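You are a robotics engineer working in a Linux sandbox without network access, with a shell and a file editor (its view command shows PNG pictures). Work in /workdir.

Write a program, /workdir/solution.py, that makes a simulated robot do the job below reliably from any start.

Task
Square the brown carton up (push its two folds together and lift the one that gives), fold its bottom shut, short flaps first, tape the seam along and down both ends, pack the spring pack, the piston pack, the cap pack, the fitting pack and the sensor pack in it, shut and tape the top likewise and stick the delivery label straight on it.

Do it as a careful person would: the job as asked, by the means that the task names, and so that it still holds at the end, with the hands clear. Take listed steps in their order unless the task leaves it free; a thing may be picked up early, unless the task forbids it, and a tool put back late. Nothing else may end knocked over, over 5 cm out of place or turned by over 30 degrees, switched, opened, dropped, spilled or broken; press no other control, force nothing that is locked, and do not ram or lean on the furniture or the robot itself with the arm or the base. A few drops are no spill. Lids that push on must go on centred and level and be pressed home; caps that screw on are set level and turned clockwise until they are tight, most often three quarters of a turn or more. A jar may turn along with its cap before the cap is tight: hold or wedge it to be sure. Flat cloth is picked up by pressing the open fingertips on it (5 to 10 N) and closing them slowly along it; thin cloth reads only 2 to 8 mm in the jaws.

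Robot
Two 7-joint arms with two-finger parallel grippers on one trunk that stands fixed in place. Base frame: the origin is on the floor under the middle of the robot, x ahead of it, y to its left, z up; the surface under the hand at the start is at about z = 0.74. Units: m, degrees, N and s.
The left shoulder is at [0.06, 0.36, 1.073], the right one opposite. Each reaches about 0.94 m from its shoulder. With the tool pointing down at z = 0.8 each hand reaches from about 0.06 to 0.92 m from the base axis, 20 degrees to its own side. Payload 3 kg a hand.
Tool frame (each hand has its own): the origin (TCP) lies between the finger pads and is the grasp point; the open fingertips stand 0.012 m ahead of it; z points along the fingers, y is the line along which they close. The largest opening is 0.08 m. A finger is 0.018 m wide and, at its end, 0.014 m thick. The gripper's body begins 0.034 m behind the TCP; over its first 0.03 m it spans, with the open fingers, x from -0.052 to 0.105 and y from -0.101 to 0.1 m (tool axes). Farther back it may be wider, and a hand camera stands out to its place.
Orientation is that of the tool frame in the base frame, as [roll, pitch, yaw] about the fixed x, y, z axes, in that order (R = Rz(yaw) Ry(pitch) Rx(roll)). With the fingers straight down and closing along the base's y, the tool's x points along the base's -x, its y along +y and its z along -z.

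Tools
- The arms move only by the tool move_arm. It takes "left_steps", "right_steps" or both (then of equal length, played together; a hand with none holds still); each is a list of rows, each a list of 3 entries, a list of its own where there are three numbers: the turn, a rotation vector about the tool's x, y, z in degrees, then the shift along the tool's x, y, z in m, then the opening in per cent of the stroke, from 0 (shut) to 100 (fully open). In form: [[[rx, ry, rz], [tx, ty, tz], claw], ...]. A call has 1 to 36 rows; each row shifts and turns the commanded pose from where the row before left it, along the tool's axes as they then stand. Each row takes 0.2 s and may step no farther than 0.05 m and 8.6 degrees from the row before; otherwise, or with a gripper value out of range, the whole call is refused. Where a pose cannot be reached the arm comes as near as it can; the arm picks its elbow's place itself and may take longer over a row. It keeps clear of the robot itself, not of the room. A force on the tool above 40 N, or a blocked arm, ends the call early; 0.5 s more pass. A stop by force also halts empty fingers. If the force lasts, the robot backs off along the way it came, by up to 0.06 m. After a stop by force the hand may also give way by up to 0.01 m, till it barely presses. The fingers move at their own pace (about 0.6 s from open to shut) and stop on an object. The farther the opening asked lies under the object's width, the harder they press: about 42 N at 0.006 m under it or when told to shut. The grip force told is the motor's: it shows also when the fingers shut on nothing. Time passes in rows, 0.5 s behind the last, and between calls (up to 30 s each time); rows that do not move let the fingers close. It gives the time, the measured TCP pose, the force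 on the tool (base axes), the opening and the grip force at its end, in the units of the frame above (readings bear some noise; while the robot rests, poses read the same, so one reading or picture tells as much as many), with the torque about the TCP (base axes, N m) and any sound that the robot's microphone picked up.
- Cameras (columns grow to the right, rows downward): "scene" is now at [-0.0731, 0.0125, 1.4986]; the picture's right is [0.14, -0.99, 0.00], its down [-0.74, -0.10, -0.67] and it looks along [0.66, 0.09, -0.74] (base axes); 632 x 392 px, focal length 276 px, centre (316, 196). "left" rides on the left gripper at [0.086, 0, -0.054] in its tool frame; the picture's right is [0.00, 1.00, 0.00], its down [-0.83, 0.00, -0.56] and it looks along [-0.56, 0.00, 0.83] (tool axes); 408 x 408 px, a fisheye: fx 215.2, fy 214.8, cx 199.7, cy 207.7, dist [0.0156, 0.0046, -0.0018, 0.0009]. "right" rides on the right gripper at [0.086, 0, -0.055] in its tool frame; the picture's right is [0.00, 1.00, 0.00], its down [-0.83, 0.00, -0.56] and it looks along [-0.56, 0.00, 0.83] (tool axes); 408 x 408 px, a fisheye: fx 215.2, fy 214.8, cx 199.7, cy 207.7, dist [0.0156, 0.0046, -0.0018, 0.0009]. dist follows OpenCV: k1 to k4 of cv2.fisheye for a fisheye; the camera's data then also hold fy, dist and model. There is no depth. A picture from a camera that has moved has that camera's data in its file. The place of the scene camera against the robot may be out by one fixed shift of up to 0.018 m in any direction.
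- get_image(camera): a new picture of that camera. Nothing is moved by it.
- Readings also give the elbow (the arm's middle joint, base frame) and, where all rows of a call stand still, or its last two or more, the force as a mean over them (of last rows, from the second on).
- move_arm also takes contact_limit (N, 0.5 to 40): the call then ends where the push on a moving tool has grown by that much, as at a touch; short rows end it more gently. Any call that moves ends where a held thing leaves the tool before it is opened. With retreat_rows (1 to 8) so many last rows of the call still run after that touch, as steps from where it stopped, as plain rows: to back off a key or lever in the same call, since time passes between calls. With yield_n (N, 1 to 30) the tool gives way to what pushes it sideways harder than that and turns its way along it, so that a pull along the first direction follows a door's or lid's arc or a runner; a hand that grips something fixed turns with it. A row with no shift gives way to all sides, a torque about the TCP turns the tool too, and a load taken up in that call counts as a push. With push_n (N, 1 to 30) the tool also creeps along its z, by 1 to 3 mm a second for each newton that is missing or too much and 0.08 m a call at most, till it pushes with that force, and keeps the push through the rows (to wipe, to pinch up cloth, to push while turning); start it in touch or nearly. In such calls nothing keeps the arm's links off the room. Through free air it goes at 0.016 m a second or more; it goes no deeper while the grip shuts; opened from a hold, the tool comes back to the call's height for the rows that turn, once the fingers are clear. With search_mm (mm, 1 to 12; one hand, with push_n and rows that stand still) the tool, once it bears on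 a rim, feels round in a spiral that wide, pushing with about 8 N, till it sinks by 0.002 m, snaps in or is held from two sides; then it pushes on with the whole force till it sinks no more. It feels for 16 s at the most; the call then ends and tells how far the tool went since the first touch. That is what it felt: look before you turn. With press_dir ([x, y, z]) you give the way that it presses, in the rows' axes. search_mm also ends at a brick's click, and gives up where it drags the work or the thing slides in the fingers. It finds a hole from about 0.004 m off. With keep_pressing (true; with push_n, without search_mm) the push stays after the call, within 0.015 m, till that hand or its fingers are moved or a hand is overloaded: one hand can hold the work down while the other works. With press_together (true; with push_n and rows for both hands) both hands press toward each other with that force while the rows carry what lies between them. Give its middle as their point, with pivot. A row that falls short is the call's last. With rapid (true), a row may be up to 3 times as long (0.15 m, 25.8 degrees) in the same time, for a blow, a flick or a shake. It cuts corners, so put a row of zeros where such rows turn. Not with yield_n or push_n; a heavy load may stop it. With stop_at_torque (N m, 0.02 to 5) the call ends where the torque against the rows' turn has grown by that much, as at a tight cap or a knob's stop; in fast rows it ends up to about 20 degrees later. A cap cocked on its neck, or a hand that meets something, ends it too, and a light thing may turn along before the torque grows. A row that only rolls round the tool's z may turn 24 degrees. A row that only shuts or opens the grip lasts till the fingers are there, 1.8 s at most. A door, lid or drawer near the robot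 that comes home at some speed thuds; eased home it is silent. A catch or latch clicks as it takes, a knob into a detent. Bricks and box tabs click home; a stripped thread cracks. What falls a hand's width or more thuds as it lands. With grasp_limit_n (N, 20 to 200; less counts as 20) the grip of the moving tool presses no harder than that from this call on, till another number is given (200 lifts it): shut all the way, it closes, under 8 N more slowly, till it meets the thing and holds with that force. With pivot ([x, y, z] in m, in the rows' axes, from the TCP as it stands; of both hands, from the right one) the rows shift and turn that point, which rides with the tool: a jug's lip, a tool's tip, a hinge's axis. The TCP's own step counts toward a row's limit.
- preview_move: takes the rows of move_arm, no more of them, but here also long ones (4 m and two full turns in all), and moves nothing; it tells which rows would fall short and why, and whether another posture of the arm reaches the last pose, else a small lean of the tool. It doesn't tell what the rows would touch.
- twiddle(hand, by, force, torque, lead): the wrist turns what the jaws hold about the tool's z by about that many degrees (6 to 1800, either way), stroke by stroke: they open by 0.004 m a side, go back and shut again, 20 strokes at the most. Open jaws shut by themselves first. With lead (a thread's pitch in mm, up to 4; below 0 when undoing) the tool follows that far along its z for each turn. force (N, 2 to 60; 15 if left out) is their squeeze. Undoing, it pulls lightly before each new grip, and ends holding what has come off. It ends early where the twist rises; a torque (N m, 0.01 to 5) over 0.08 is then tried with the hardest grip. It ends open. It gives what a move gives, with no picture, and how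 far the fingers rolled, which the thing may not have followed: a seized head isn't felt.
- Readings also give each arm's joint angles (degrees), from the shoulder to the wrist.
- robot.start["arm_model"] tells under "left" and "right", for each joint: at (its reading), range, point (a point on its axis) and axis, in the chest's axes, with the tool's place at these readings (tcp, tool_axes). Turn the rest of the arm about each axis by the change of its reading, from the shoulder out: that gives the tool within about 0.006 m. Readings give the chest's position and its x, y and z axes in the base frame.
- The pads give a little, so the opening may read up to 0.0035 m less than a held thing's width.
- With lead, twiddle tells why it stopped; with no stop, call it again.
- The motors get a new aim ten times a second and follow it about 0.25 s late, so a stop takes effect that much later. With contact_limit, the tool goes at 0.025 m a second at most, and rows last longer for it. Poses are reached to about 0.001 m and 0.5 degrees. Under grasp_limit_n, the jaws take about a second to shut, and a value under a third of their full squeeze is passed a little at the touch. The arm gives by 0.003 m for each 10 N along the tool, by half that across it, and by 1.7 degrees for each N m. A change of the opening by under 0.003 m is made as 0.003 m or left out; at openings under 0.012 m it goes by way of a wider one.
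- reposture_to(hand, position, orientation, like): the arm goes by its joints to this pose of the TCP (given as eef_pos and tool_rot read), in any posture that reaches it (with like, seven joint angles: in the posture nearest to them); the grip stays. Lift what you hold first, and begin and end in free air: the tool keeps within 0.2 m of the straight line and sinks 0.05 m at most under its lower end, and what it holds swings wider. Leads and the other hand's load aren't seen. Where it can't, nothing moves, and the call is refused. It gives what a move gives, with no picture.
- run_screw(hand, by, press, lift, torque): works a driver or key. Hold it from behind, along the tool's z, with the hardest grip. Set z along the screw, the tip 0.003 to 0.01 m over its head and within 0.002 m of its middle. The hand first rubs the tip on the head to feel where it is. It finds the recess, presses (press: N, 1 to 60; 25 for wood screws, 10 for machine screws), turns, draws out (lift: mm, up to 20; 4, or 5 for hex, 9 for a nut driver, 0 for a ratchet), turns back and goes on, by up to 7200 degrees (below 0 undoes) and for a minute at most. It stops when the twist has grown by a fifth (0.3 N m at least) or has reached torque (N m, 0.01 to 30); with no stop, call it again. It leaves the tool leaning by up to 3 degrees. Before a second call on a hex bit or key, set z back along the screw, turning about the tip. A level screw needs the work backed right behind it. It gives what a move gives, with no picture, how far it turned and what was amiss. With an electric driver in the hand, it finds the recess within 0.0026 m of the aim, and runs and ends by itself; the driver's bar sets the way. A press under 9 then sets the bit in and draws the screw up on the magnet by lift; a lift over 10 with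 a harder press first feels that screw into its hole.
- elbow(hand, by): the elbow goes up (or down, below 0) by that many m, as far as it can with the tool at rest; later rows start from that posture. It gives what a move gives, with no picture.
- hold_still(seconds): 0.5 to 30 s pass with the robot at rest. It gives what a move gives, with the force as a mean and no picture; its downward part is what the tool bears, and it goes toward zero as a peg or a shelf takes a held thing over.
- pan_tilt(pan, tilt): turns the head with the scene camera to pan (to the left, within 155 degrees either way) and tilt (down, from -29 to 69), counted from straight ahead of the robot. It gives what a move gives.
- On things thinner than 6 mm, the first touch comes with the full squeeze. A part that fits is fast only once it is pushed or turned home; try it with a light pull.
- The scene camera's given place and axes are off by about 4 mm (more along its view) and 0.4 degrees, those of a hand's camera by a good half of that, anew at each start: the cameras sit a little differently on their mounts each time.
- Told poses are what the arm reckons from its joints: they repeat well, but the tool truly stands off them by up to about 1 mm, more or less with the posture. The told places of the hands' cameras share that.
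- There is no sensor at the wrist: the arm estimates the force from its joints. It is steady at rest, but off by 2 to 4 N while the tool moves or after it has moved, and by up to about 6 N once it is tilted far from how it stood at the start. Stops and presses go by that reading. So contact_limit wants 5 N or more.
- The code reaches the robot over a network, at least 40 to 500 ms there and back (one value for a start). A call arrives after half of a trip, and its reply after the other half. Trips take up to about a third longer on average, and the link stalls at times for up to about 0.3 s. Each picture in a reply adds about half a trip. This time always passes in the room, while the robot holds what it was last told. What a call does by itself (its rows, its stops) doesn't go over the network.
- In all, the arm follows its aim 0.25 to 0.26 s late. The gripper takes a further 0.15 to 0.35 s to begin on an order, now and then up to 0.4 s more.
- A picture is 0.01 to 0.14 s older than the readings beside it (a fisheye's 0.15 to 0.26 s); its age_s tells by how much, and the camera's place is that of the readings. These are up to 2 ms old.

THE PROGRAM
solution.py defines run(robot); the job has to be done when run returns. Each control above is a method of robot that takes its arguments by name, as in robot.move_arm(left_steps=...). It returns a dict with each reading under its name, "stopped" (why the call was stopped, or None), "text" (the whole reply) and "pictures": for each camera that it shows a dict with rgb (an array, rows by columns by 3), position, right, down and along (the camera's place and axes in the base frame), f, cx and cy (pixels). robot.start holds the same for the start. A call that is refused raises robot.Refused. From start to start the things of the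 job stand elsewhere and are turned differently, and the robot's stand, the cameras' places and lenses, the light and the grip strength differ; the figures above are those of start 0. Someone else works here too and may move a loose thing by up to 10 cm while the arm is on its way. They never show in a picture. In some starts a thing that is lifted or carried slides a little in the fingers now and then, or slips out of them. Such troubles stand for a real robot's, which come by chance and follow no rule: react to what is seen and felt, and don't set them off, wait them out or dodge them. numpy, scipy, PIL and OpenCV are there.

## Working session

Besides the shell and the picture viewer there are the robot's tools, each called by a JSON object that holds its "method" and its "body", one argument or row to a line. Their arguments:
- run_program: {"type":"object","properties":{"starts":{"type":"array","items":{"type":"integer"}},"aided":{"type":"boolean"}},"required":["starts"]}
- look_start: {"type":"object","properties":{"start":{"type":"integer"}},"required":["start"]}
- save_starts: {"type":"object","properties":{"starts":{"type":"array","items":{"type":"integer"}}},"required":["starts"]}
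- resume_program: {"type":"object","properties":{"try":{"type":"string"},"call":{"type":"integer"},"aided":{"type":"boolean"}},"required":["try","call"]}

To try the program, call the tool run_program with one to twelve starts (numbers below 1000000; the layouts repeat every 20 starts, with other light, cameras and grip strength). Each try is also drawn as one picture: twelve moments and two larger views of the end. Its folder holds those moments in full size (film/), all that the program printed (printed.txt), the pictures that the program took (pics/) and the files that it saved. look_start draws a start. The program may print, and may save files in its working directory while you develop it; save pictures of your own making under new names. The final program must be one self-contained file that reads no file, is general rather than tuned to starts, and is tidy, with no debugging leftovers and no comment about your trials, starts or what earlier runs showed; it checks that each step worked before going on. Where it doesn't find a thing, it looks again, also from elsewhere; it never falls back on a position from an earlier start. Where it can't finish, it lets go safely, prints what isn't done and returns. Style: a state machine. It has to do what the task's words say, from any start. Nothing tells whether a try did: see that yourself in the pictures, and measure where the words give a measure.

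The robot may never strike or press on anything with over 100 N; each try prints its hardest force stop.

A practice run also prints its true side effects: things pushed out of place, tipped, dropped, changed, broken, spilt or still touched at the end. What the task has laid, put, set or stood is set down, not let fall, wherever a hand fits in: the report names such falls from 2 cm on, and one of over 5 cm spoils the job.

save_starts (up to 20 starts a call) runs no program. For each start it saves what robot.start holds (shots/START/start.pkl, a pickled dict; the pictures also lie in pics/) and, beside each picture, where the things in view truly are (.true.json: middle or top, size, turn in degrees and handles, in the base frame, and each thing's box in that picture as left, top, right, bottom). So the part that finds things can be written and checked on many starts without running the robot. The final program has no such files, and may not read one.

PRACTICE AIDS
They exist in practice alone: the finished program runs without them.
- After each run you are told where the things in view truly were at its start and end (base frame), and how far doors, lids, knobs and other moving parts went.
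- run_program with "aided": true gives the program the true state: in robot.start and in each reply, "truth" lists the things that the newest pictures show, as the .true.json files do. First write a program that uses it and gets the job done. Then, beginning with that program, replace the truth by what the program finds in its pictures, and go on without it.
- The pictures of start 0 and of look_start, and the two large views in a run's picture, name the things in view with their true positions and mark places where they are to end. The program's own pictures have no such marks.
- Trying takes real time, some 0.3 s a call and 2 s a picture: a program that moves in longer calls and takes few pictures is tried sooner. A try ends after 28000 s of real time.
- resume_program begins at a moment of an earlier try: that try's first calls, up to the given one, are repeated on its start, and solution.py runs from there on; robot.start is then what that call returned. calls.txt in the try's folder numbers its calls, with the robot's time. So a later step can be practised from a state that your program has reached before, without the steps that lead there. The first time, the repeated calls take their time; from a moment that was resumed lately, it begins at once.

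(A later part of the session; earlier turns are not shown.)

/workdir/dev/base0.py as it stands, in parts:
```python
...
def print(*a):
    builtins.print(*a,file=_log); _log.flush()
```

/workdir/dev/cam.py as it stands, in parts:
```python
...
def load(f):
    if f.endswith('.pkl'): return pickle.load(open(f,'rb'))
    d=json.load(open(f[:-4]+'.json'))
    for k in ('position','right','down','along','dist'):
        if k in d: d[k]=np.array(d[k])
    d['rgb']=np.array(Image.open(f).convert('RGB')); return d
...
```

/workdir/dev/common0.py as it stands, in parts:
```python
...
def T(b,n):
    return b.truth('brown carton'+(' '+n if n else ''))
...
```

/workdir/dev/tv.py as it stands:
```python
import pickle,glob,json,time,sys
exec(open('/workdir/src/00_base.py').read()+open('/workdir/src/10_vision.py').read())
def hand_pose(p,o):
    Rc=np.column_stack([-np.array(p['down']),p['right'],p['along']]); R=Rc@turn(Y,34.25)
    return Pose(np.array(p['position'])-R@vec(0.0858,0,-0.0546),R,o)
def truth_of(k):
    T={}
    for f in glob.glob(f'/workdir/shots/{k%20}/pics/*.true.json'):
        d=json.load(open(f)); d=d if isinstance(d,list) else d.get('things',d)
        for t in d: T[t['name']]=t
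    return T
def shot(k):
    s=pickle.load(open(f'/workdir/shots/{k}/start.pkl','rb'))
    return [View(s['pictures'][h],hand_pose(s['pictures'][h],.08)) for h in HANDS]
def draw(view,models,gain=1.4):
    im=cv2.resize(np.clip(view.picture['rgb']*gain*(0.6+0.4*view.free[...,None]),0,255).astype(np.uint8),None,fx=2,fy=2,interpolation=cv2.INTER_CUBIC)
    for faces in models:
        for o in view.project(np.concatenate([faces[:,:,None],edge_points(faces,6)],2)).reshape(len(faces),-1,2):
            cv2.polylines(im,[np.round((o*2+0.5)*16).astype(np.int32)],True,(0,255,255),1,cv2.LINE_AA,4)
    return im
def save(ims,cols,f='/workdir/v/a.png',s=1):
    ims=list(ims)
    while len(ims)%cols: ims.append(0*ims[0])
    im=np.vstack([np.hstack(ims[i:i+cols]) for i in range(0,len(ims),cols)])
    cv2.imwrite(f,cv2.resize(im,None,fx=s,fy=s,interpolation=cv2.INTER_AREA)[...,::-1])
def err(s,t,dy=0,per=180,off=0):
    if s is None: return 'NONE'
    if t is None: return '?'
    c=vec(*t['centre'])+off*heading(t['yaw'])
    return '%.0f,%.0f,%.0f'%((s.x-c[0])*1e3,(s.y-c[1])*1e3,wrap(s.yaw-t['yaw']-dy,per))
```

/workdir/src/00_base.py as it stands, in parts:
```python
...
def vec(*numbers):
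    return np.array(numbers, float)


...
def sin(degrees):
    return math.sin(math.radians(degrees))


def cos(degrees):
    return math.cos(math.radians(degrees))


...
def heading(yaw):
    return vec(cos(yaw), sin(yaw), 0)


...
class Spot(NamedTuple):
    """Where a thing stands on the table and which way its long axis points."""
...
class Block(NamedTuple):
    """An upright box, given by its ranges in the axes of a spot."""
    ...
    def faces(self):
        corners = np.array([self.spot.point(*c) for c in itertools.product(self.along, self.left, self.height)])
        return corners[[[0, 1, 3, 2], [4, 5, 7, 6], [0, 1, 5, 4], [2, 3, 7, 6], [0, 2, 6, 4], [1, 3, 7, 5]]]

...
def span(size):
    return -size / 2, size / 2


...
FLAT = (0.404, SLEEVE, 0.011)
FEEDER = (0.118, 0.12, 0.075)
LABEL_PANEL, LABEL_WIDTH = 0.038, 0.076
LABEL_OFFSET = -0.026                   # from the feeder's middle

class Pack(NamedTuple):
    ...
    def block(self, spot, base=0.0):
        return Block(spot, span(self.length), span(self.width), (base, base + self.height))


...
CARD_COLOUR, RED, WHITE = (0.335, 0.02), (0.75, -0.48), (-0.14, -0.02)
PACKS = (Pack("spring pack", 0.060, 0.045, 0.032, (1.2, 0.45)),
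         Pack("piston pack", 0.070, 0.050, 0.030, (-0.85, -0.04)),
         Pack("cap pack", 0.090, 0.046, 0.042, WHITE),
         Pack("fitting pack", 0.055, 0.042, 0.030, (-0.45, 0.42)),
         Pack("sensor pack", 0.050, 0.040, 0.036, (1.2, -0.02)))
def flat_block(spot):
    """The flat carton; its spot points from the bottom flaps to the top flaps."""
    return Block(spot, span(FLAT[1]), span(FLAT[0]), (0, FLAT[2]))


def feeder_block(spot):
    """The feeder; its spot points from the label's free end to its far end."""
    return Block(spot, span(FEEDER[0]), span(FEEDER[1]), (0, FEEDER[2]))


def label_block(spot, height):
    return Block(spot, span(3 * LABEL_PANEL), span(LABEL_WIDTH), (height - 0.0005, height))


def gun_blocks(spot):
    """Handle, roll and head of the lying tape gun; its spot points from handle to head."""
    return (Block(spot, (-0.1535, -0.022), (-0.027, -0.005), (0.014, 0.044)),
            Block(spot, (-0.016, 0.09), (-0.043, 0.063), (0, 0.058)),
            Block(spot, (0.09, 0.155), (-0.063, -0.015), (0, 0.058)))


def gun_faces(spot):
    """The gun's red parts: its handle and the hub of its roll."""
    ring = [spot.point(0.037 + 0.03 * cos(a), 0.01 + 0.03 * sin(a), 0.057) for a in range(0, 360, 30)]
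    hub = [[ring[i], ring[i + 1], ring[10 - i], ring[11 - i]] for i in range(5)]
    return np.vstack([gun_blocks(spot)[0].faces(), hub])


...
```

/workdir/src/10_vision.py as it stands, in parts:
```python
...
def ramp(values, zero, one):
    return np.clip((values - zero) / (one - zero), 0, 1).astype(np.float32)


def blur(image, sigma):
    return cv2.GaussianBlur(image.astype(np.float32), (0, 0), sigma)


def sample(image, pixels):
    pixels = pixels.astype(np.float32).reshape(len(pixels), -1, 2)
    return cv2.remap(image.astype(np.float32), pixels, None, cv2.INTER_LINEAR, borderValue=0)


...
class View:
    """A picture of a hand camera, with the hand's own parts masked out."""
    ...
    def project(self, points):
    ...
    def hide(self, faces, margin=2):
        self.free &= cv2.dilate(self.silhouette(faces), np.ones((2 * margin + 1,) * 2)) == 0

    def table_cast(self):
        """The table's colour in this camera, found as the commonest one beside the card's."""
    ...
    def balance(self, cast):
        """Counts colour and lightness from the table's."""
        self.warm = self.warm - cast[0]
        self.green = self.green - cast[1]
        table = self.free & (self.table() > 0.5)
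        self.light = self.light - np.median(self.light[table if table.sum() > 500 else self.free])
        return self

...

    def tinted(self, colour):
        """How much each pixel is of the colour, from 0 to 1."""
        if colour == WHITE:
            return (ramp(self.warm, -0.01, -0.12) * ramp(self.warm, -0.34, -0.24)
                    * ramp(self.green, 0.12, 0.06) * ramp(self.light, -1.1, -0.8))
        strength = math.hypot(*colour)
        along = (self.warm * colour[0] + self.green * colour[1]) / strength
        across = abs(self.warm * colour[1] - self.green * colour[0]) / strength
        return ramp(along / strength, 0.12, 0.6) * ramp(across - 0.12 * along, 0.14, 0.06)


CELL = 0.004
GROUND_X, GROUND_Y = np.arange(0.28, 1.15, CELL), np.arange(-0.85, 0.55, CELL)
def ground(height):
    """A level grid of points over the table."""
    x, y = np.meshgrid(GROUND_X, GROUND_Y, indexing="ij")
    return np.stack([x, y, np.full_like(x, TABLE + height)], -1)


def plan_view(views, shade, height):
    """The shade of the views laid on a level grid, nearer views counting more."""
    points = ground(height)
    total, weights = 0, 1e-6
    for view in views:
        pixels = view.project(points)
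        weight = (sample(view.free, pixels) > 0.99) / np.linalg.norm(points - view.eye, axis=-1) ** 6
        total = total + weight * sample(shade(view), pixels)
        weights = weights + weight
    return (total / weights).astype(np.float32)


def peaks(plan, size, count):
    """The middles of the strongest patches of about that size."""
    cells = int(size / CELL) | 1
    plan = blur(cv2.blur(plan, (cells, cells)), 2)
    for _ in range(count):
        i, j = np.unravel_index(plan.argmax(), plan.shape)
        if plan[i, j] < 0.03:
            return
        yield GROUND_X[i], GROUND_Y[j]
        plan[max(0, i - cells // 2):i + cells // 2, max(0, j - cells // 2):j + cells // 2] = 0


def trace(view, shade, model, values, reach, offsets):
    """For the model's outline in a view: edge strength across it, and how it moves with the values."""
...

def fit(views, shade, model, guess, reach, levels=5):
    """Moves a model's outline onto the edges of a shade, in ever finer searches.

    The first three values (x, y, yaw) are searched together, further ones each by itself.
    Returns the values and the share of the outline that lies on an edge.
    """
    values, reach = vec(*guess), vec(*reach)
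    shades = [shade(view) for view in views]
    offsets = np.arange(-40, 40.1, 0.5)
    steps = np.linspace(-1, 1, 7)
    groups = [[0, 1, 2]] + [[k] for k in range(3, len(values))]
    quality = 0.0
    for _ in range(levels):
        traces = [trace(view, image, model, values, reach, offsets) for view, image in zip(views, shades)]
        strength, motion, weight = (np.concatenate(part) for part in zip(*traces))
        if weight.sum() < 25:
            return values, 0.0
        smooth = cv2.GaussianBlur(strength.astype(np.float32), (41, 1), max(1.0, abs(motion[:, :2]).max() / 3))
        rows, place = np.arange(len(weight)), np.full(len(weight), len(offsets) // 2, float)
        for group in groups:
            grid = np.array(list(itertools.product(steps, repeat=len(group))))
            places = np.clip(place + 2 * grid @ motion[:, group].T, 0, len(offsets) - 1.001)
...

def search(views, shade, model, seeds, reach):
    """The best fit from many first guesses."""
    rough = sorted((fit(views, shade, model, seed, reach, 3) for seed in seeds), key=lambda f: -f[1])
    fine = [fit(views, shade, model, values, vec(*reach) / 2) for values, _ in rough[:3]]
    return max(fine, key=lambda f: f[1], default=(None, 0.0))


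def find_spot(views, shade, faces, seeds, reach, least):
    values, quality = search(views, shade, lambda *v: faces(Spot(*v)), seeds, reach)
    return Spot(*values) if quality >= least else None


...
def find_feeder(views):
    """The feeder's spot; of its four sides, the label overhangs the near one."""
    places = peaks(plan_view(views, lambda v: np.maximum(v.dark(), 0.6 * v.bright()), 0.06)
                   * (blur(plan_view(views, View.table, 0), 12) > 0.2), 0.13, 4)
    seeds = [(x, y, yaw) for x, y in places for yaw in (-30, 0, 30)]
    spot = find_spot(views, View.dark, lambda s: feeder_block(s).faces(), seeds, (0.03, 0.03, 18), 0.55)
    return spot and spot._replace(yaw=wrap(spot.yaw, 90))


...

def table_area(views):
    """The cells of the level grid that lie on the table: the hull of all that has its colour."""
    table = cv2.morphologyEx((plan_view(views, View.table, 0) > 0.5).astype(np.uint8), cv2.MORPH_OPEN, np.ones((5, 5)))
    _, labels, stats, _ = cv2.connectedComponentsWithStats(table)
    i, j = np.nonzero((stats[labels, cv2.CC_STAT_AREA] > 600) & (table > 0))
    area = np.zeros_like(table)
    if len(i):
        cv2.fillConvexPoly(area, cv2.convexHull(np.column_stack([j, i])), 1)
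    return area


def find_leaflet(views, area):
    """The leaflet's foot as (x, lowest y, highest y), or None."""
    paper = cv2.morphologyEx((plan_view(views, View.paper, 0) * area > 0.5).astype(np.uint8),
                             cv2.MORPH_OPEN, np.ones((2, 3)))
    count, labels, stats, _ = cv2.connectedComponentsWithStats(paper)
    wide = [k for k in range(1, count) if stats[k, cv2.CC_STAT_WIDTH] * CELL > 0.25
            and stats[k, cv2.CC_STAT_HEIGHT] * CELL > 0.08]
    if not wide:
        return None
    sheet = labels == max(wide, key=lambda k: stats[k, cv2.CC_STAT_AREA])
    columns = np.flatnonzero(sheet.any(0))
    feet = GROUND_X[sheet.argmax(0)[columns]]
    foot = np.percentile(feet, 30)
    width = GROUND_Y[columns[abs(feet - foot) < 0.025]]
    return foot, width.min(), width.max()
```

```bash
cd /workdir; python3 - <<'EOF'
s=open('src/10_vision.py').read()
a=s.index('    def tinted(self, colour):'); b=s.index('CELL = 0.004')
s=s[:a]+'''    def white(self):
        return (ramp(self.warm, -0.01, -0.12) * ramp(self.warm, -0.34, -0.24)
                * ramp(self.green, 0.12, 0.06) * ramp(self.light, -1.1, -0.8))

    def tinted(self, colour):
        """How much each pixel is of the colour, from 0 to 1."""
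        strength = math.hypot(*colour)
        along = (self.warm * colour[0] + self.green * colour[1]) / strength
        across = abs(self.warm * colour[1] - self.green * colour[0]) / strength
        return ramp(along / strength, 0.12, 0.6) * ramp(across - 0.12 * along, 0.14, 0.06)

    def red(self):
        return self.tinted(RED)

    def pack(self, colour):
        """The patches of a pack's colour, with the white labels inside them filled in."""
        if colour == WHITE:
            return self.white()
        tint = self.tinted(colour)
        core = ((tint > 0.55) & self.free).astype(np.uint8)
        filled = np.zeros_like(core)
        outlines, _ = cv2.findContours(cv2.morphologyEx(core, cv2.MORPH_CLOSE, np.ones((7, 7))),
                                       cv2.RETR_EXTERNAL, cv2.CHAIN_APPROX_SIMPLE)
        for outline in outlines:
            cv2.fillConvexPoly(filled, cv2.convexHull(outline), 1)
        return np.maximum(blur(filled, 0.8), tint * cv2.dilate(filled, np.ones((7, 7))))


def layers(views, shade):
    """The views, each with a shade made of it."""
    return [(view, shade(view)) for view in views]


'''+s[b:]
a=s.index('def plan_view('); b=s.index('def peaks(')
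s=s[:a]+'''def plan_view(shaded, height):
    """The shades laid on a level grid, nearer views counting more."""
    points = ground(height)
    total, weights = 0, 1e-6
    for view, shade in shaded:
        pixels = view.project(points)
        weight = (sample(view.free, pixels) > 0.99) / np.linalg.norm(points - view.eye, axis=-1) ** 6
        total = total + weight * sample(shade, pixels)
        weights = weights + weight
    return (total / weights).astype(np.float32)


'''+s[b:]
s=s.replace('def fit(views, shade, model, guess, reach, levels=5):','def fit(shaded, model, guess, reach, levels=5):')
s=s.replace('''    shades = [shade(view) for view in views]
''','')
s=s.replace('traces = [trace(view, image, model, values, reach, offsets) for view, image in zip(views, shades)]','traces = [trace(view, shade, model, values, reach, offsets) for view, shade in shaded]')
a=s.index('def search('); b=s.index('def table_area(')
s=s[:a]+'''def find_spot(shaded, faces, seeds, reach, least):
    """The spot whose faces fit best, tried from many first guesses; None if none fits well."""
    def model(*values):
        return faces(Spot(*values))
    rough = sorted((fit(shaded, model, seed, reach, 2) for seed in seeds), key=lambda f: -f[1])
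    fine = [fit(shaded, model, values, vec(*reach) / 2) for values, _ in rough[:4]]
    values, quality = max(fine, key=lambda f: f[1], default=(None, 0.0))
    return Spot(*values) if quality >= least else None


def find_flat(views):
    card = layers(views, View.card)
    seeds = [(x, y, yaw) for x, y in peaks(plan_view(card, FLAT[2]), 0.3, 1) for yaw in range(-45, 46, 15)]
    return find_spot(card, lambda s: flat_block(s).faces(), seeds, (0.045, 0.045, 10), 0.6)


def find_gun(views):
    red = layers(views, View.red)
    seeds = [(x - 0.037 * cos(yaw), y - 0.037 * sin(yaw), yaw)
             for x, y in peaks(plan_view(red, 0.05), 0.05, 3) for yaw in range(-180, 180, 30)]
    return find_spot(red, gun_faces, seeds, (0.02, 0.02, 18), 0.6)


def find_label(views, allowed=1):
    """The label on its feeder: a bright sheet with a dark surround."""
    bright = layers(views, View.bright)
    surround = blur(plan_view(layers(views, View.dark), FEEDER[2]), 8)
    plan = np.sqrt(blur(plan_view(bright, FEEDER[2]), 6) * surround) * allowed
    seeds = [(x + dx, y, yaw) for x, y in peaks(plan, 0.08, 2) for dx in (-0.03, 0) for yaw in (-30, 0, 30)]
    return find_spot(bright, lambda s: label_block(s, FEEDER[2]).faces(), seeds, (0.025, 0.025, 18), 0.6)


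def find_pack(views, pack, allowed=1):
    patches = layers(views, lambda view: view.pack(pack.colour))
    places = peaks(plan_view(patches, 0.7 * pack.height) * allowed, pack.length, 3)
    seeds = [(x, y, yaw) for x, y in places for yaw in range(0, 180, 30)]
    return find_spot(patches, lambda s: pack.block(s).faces(), seeds, (0.018, 0.018, 18), 0.6)


'''+s[b:]
s=s.replace('plan_view(views, View.table, 0)','plan_view(layers(views, View.table), 0)').replace('plan_view(views, View.paper, 0)','plan_view(layers(views, View.paper), 0)')
open('src/10_vision.py','w').write(s)
s=open('src/00_base.py').read()
s=s.replace('''def feeder_block(spot):
    """The feeder; its spot points from the label's free end to its far end."""
    return Block(spot, span(FEEDER[0]), span(FEEDER[1]), (0, FEEDER[2]))
''','''def feeder_block(label):
    """The feeder under a label, whose spot points from its free end to its far end."""
    return Block(label, (FEEDER_EDGE, FEEDER_EDGE + FEEDER[0]), span(FEEDER[1]), (0, FEEDER[2]))
''').replace('''LABEL_OFFSET = -0.026                   # from the feeder's middle''','''FEEDER_EDGE = -0.033                    # the edge that the label overhangs, from the label's middle''')
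open('src/00_base.py','w').write(s)
EOF
cat > /tmp/t1.py <<'EOF'
exec(open('/workdir/dev/tv.py').read())
sets=[(k,shot(k)) for k in range(20)]
for d in sorted(glob.glob('/workdir/runs/052*')):
    ps=[pickle.load(open(d+'/a_%s.pkl'%h,'rb')) for h in 'lr']; sets.append((int(d[-2:]),[View(p,hand_pose(p,.08)) for p in ps]))
ims=[]; res={}
for k,vs in sets:
    t0=time.time(); T=truth_of(k)
    for v in vs: v.balance(v.table_cast())
    area=table_area(vs); leaf=find_leaflet(vs,area); flat=find_flat(vs); gun=find_gun(vs)
    allowed=area*(GROUND_X[:,None]<(leaf[0] if leaf else 2))
    lab=find_label(vs,area)
    out=[k,'edge %.3f'%GROUND_X[area[:,160].argmax()],leaf and np.round(leaf,3),'flat',err(flat,T.get('brown carton'),90,off=.08),'gun',gun and np.round(gun,3),'lab',err(lab,T.get('delivery label'),90)]
    res[k]=dict(edge=GROUND_X[area[:,160].argmax()],leaf=leaf,gun=gun and tuple(gun),area=area)
    M=[f for f in (flat and flat_block(flat).faces(),gun and gun_faces(gun),lab and feeder_block(lab).faces(),lab and label_block(lab,.075).faces()) if f is not None]
    for v in vs:
        if lab: v.hide(label_block(lab,.075).faces()); v.hide(feeder_block(lab).faces())
        if gun: [v.hide(b.faces()) for b in gun_blocks(gun)]
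    for p in sorted(PACKS,key=lambda p:p.colour==WHITE):
        s=find_pack(vs,p,allowed); out+=[p.name[:3],err(s,T[p.name])]
        if s: M.append(p.block(s).faces()); [v.hide(M[-1]) for v in vs]
    print(*out,'%.1fs'%(time.time()-t0)); ims.append([draw(v,M) for v in vs])
pickle.dump(res,open('/tmp/res.pkl','wb'))
save(sum([ims[i] for i in (1,20,25)],[]),3,s=.8)
EOF
python3 /tmp/t1.py
```

```text
0 edge 0.396 [ 0.82  -0.434  0.038] flat 0,-5,0 gun [ 0.593 -0.474  6.   ] lab 0,-1,0 spr 2,-1,0 pis 1,-2,0 fit 3,-1,-2 sen -2,2,81 cap 1,-0,0 7.1s
1 edge 0.536 [ 0.972 -0.542 -0.062] flat 1,-5,1 gun None lab 1,-1,0 spr 2,0,2 pis -1,1,1 fit 2,-2,-2 sen -35,-601,-90 cap -0,0,1 5.4s
2 edge 0.444 [ 0.848 -0.502 -0.058] flat -1,-4,-1 gun [ 0.644 -0.532  4.5  ] lab -3,-3,0 spr -0,-1,0 pis 1,-2,-0 fit -2,-0,0 sen -2,-3,-2 cap -1,-3,0 6.3s
3 edge 0.540 [ 0.968 -0.446 -0.086] flat -2,-0,0 gun [ 0.743 -0.528  6.   ] lab -3,-1,-2 spr NONE pis -2,1,0 fit 0,2,-1 sen -4,1,88 cap -1,3,1 5.9s
4 edge 0.496 [ 0.924 -0.27  -0.026] flat 4,-12,-0 gun [ 0.697 -0.419  7.5  ] lab 4,0,0 spr 1,-0,2 pis 1,0,-0 fit 1,-2,-2 sen 2,-1,-2 cap 3,1,-1 5.5s
5 edge 0.392 [ 0.848 -0.474 -0.026] flat -1,-4,-0 gun [ 0.591 -0.576  6.   ] lab 0,0,0 spr -2,-0,-2 pis -0,0,-0 fit -0,1,-1 sen -2,1,-0 cap -1,1,0 6.3s
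6 edge 0.484 [ 0.912 -0.542 -0.114] flat -3,-11,0 gun None lab -1,-3,0 spr -0,-2,2 pis -3,-4,-1 fit -17,12,36 sen NONE cap -1,-4,-0 5.7s
7 edge 0.336 [ 0.752 -0.45  -0.014] flat -6,-2,-0 gun [ 0.539 -0.53   4.5  ] lab -2,-0,0 spr -1,0,-1 pis -2,-4,0 fit -3,2,-2 sen -2,2,1 cap -0,0,0 6.7s
8 edge 0.492 [ 0.932 -0.33   0.074] flat -2,-5,-0 gun [ 0.69  -0.571  6.75 ] lab -1,-2,0 spr 0,-3,0 pis -2,-3,0 fit -3,-1,2 sen 0,2,0 cap -1,-3,0 6.6s
9 edge 0.484 [ 0.892 -0.542 -0.118] flat ? gun None lab -9,-1,-1 spr 0,2,1 pis 0,-2,1 fit -0,-1,-1 sen -3,-1,-2 cap -1,-2,-1 3.2s
10 edge 0.388 [ 0.836 -0.35   0.07 ] flat -1,-4,-0 gun [ 0.593 -0.482  4.5  ] lab 3,1,0 spr 1,3,1 pis 2,-2,-2 fit 2,-1,0 sen 2,2,-3 cap 1,1,-2 3.3s
11 edge 0.440 [ 0.88  -0.558 -0.094] flat -3,-6,0 gun [ 0.641 -0.622  7.5  ] lab -2,-4,0 spr -2,-3,0 pis -2,-2,-0 fit NONE sen -2,-2,2 cap -0,-3,-1 3.7s
12 edge 0.364 [ 0.768 -0.398  0.046] flat -1,-5,1 gun [ 0.538 -0.479  8.25 ] lab -4,-2,-0 spr -3,-2,0 pis -3,-2,-0 fit -2,-2,2 sen -3,-3,0 cap -3,-3,0 3.0s
13 edge 0.440 [ 0.888 -0.454 -0.014] flat 0,-3,1 gun [ 0.64  -0.519  7.5  ] lab -4,-0,-0 spr -1,-3,-1 pis -2,1,0 fit -3,-0,2 sen NONE cap -2,-2,0 3.5s
14 edge 0.392 [ 0.82  -0.462 -0.034] flat -2,-8,0 gun [ 0.591 -0.578  6.   ] lab 2,-2,-1 spr -1,-3,0 pis 0,2,-0 fit -1,-1,0 sen 0,-3,-2 cap 1,-3,0 3.8s
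15 edge 0.488 [ 0.916 -0.422 -0.01 ] flat -6,-3,-1 gun [ 0.685 -0.527  6.   ] lab -2,-1,0 spr -3,0,-2 pis -1,-1,-1 fit -1,1,-2 sen -3,-1,-1 cap -1,-0,-1 3.9s
16 edge 0.488 [ 0.944 -0.454 -0.078] flat -1,-7,0 gun [  0.758  -0.568 157.5  ] lab 1,-1,0 spr -1,-1,-0 pis 0,0,0 fit NONE sen 2,-1,1 cap -0,-0,0 3.3s
17 edge 0.444 [ 0.908 -0.538  0.062] flat ? gun [ 0.644 -0.477  6.   ] lab 2,3,-0 spr -1,2,2 pis 2,1,0 fit 2,3,2 sen -0,2,2 cap 1,1,-2 3.7s
18 edge 0.492 [ 0.944 -0.522  0.142] flat 1,-14,-0 gun [ 0.691 -0.469  7.5  ] lab -1,-6,-1 spr 5,-7,3 pis 2,-5,0 fit NONE sen NONE cap 2,-5,3 4.4s
19 edge 0.444 [ 0.908 -0.53  -0.058] flat 2,-4,-0 gun [ 0.645 -0.578  7.125] lab -2,0,0 spr -1,-1,1 pis -1,-0,0 fit 1,-1,-0 sen NONE cap -0,-0,1 3.8s
25 edge 0.396 [ 0.852 -0.466 -0.026] flat 1,-6,0 gun [ 0.595 -0.578  6.75 ] lab -1,-0,0 spr -1,-3,0 pis 1,-0,-0 fit -0,0,-1 sen -1,-2,-1 cap 1,-1,0 3.8s
28 edge 0.492 [ 0.944 -0.382  0.074] flat 1,-4,1 gun [ 0.693 -0.578  7.5  ] lab -2,0,0 spr 1,-1,-2 pis -1,-0,0 fit -0,0,2 sen 1,-1,-4 cap 0,0,0 3.9s
30 edge 0.392 [ 0.848 -0.354  0.078] flat -1,-1,-0 gun [ 0.593 -0.477  4.5  ] lab -3,1,-1 spr -2,2,1 pis 1,3,-0 fit -1,2,-2 sen 4,4,-3 cap -1,1,1 3.6s
32 edge 0.340 [ 0.772 -0.386  0.038] flat -2,-4,1 gun [ 0.546 -0.476  5.25 ] lab -8,-2,0 spr -6,-1,-1 pis -5,-1,-0 fit -6,-2,2 sen -6,-3,1 cap -5,-1,0 3.2s
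34 edge 0.396 [ 0.82  -0.458 -0.026] flat 3,-9,0 gun [ 0.597 -0.573  7.5  ] lab 1,-3,0 spr 3,-2,1 pis 3,-2,2 fit 3,-2,0 sen 2,-2,-1 cap 4,-2,0 3.5s
41 edge 0.540 [ 0.976 -0.522 -0.062] flat -2,-4,0 gun [ 0.741 -0.578  6.   ] lab -2,-2,0 spr NONE pis -1,-2,0 fit NONE sen NONE cap -1,-2,2 3.7s
```

```bash
cd /workdir; cat > /tmp/t5.py <<'EOF'
exec(open('/workdir/dev/tv.py').read())
ims=[]
for d in sorted(glob.glob('/workdir/runs/052*')):
  casts=[View(p,hand_pose(p,.08)).table_cast() for p in [pickle.load(open(d+'/a_%s.pkl'%h,'rb')) for h in 'lr']]
  for tag in 'abc':
    ps=[pickle.load(open(d+'/%s_%s.pkl'%(tag,h),'rb')) for h in 'lr']; vs=[View(p,hand_pose(p,.08)).balance(c) for p,c in zip(ps,casts)]
    T={t['name']:t for p in ps for t in p['truth'] or []}
    c=T.get('brown carton')
    if c:
        s=Spot(*c['centre'][:2],c['yaw']+90)
        def model(dx,dy,dyaw,l,r,n,f): return Block(s,(-.1305+n,.1305+f),(-.28+r,.12+l),(0,.011)).faces()
        v,q=fit(layers(vs,View.card),model,(0,0,0,0,0,0,0),(1e-5,1e-5,1e-3,.015,.015,.01,.01))
        print(d[-2:],tag,np.round(v[3:]*1e3,1),round(q,2),end=' ')
        if d[-2:] in('25','34') and tag!='c': ims+=[draw(w,[model(*v)]) for w in vs]
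    g=T.get('red tape gun')
    if g:
        f=find_gun(vs); print('gun',err(f,g),end='')
    print()
save(ims,4,s=.6)
EOF
python3 /tmp/t5.py
```

```text
25 a [-5.  -2.5  0.  -0.8] 0.95 
25 b [-10.   -1.9   1.7   3.3] 0.87 gun 2,2,6
25 c [-2.5 -0.6  0.   0.8] 0.85 gun 0,-3,1

gun 9,0,2
28 c [-1.2 -0.9  1.7 -3.3] 0.83 gun 1,-3,0
30 a [ 0.   3.7 -1.7 -0.8] 0.9 gun -1,1,-0
30 b [ 0.   2.5 -2.5  2.5] 0.72 gun -1,-2,-0
30 c [3.7 6.2 0.8 0.8] 0.84 gun -11,-1,-0
gun 2,2,0
32 b [1.2 3.7 0.  2.5] 0.82 gun 6,0,0
gun 2,-4,-3
34 a [-6.2  1.2  4.2  3.3] 0.95 
34 b [-12.5   3.7   4.2   1.7] 0.83 gun 0,9,6
34 c [-1.9 -0.3  6.7  2.5] 0.72 gun 5,0,-0

41 b [-2.5 -0.6  0.   3.3] 0.86 gun 0,-3,-0
41 c [-5.   3.1  0.  -6.7] 0.89 gun 1,-3,-0
```

View /workdir/v/a.png

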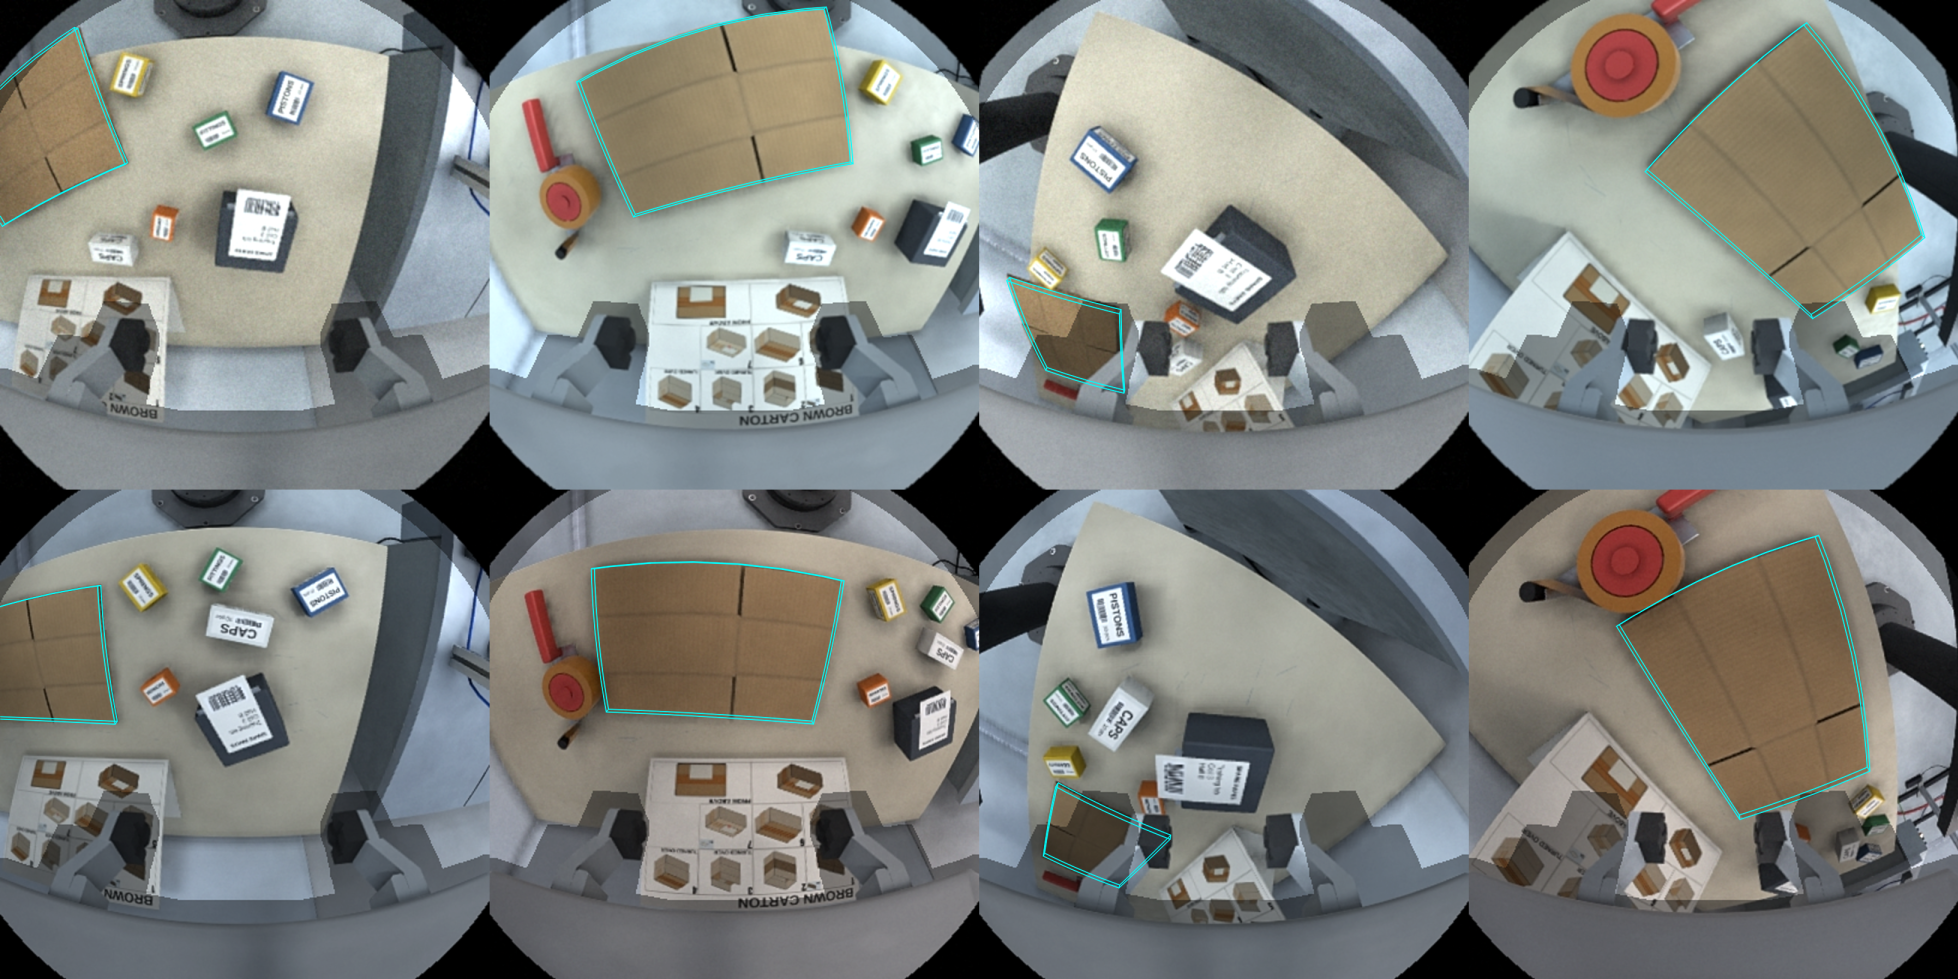

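```bash
cd /workdir; sed -i 's/^FLAT = .*/FLAT = (0.401, SLEEVE, 0.008)/' src/00_base.py; cat > dev/layouts.py <<'EOF'
exec(open('/workdir/dev/tv.py').read())
SH={0:(0,0),1:(.15,-.1),2:(.05,-.05),3:(.15,-.05),4:(.1,.05),5:(0,-.1),6:(.1,-.15),7:(-.05,-.05),8:(.1,-.1),9:(.1,-.05),10:(0,0),11:(.05,-.15),12:(-.05,0),13:(.05,-.05),14:(0,-.1),15:(.1,-.05),16:(.1,-.1),17:(.05,0),18:(.1,0),19:(.05,-.1)}
FOOT=[.82,.972,.848,.968,.924,.848,.912,.752,.932,.892,.836,.88,.768,.888,.82,.916,.944,.908,.944,.908]
def layout(k):
    T=truth_of(k); sx,sy=SH[k]; c=T.get('brown carton')
    flat=Spot(*(vec(*c['centre'])+.08*heading(c['yaw']))[:2],c['yaw']+90) if c else find_flat([v.balance(v.table_cast()) for v in shot(k)])
    l=T['delivery label']
    return dict(table=Block(Spot(sx,sy,0),(.39,1.09),(-.83,.47),(-.1,0)),leaflet=(FOOT[k],-.38+sy,.04+sy),flat=flat,gun=Spot(.594+sx,-.478+sy,5),label=Spot(*l['centre'][:2],l['yaw']+90),packs={p:Spot(*T[p.name]['centre'][:2],T[p.name]['yaw']) for p in PACKS})
COL=dict(zip(PACKS,[(200,200,0),(0,0,255),(120,120,120),(0,160,0),(255,120,0)]))
def P(p): return (int((0.55-p[1])*400),int((1.12-p[0])*400))
def poly(im,b,c,t=1): cv2.polylines(im,[np.array([P(p) for p in b.faces()[5]])],True,c,t)
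def plan(k,L):
    im=np.full((340,540,3),255,np.uint8)
    poly(im,L['table'],(0,0,0)); f,a,b=L['leaflet']; poly(im,Block(Spot(0,0,0),(f,f+.1),(a,b),(0,0)),(150,150,150))
    poly(im,flat_block(L['flat']),(160,100,30),2); [poly(im,b,(255,0,0)) for b in gun_blocks(L['gun'])]
    poly(im,feeder_block(L['label']),(0,0,0),2); poly(im,label_block(L['label'],.075),(0,0,0))
    for p,s in L['packs'].items(): poly(im,p.block(s),COL[p],2)
    cv2.drawMarker(im,P((.6,-.17)),(255,0,255)); cv2.putText(im,str(k),(5,30),0,1,(0,0,0),2)
    return im
if __name__=='__main__':
    save([plan(k,layout(k)) for k in range(20)],4,s=.85)
EOF
python3 dev/layouts.py
```

```text
(no output)
```

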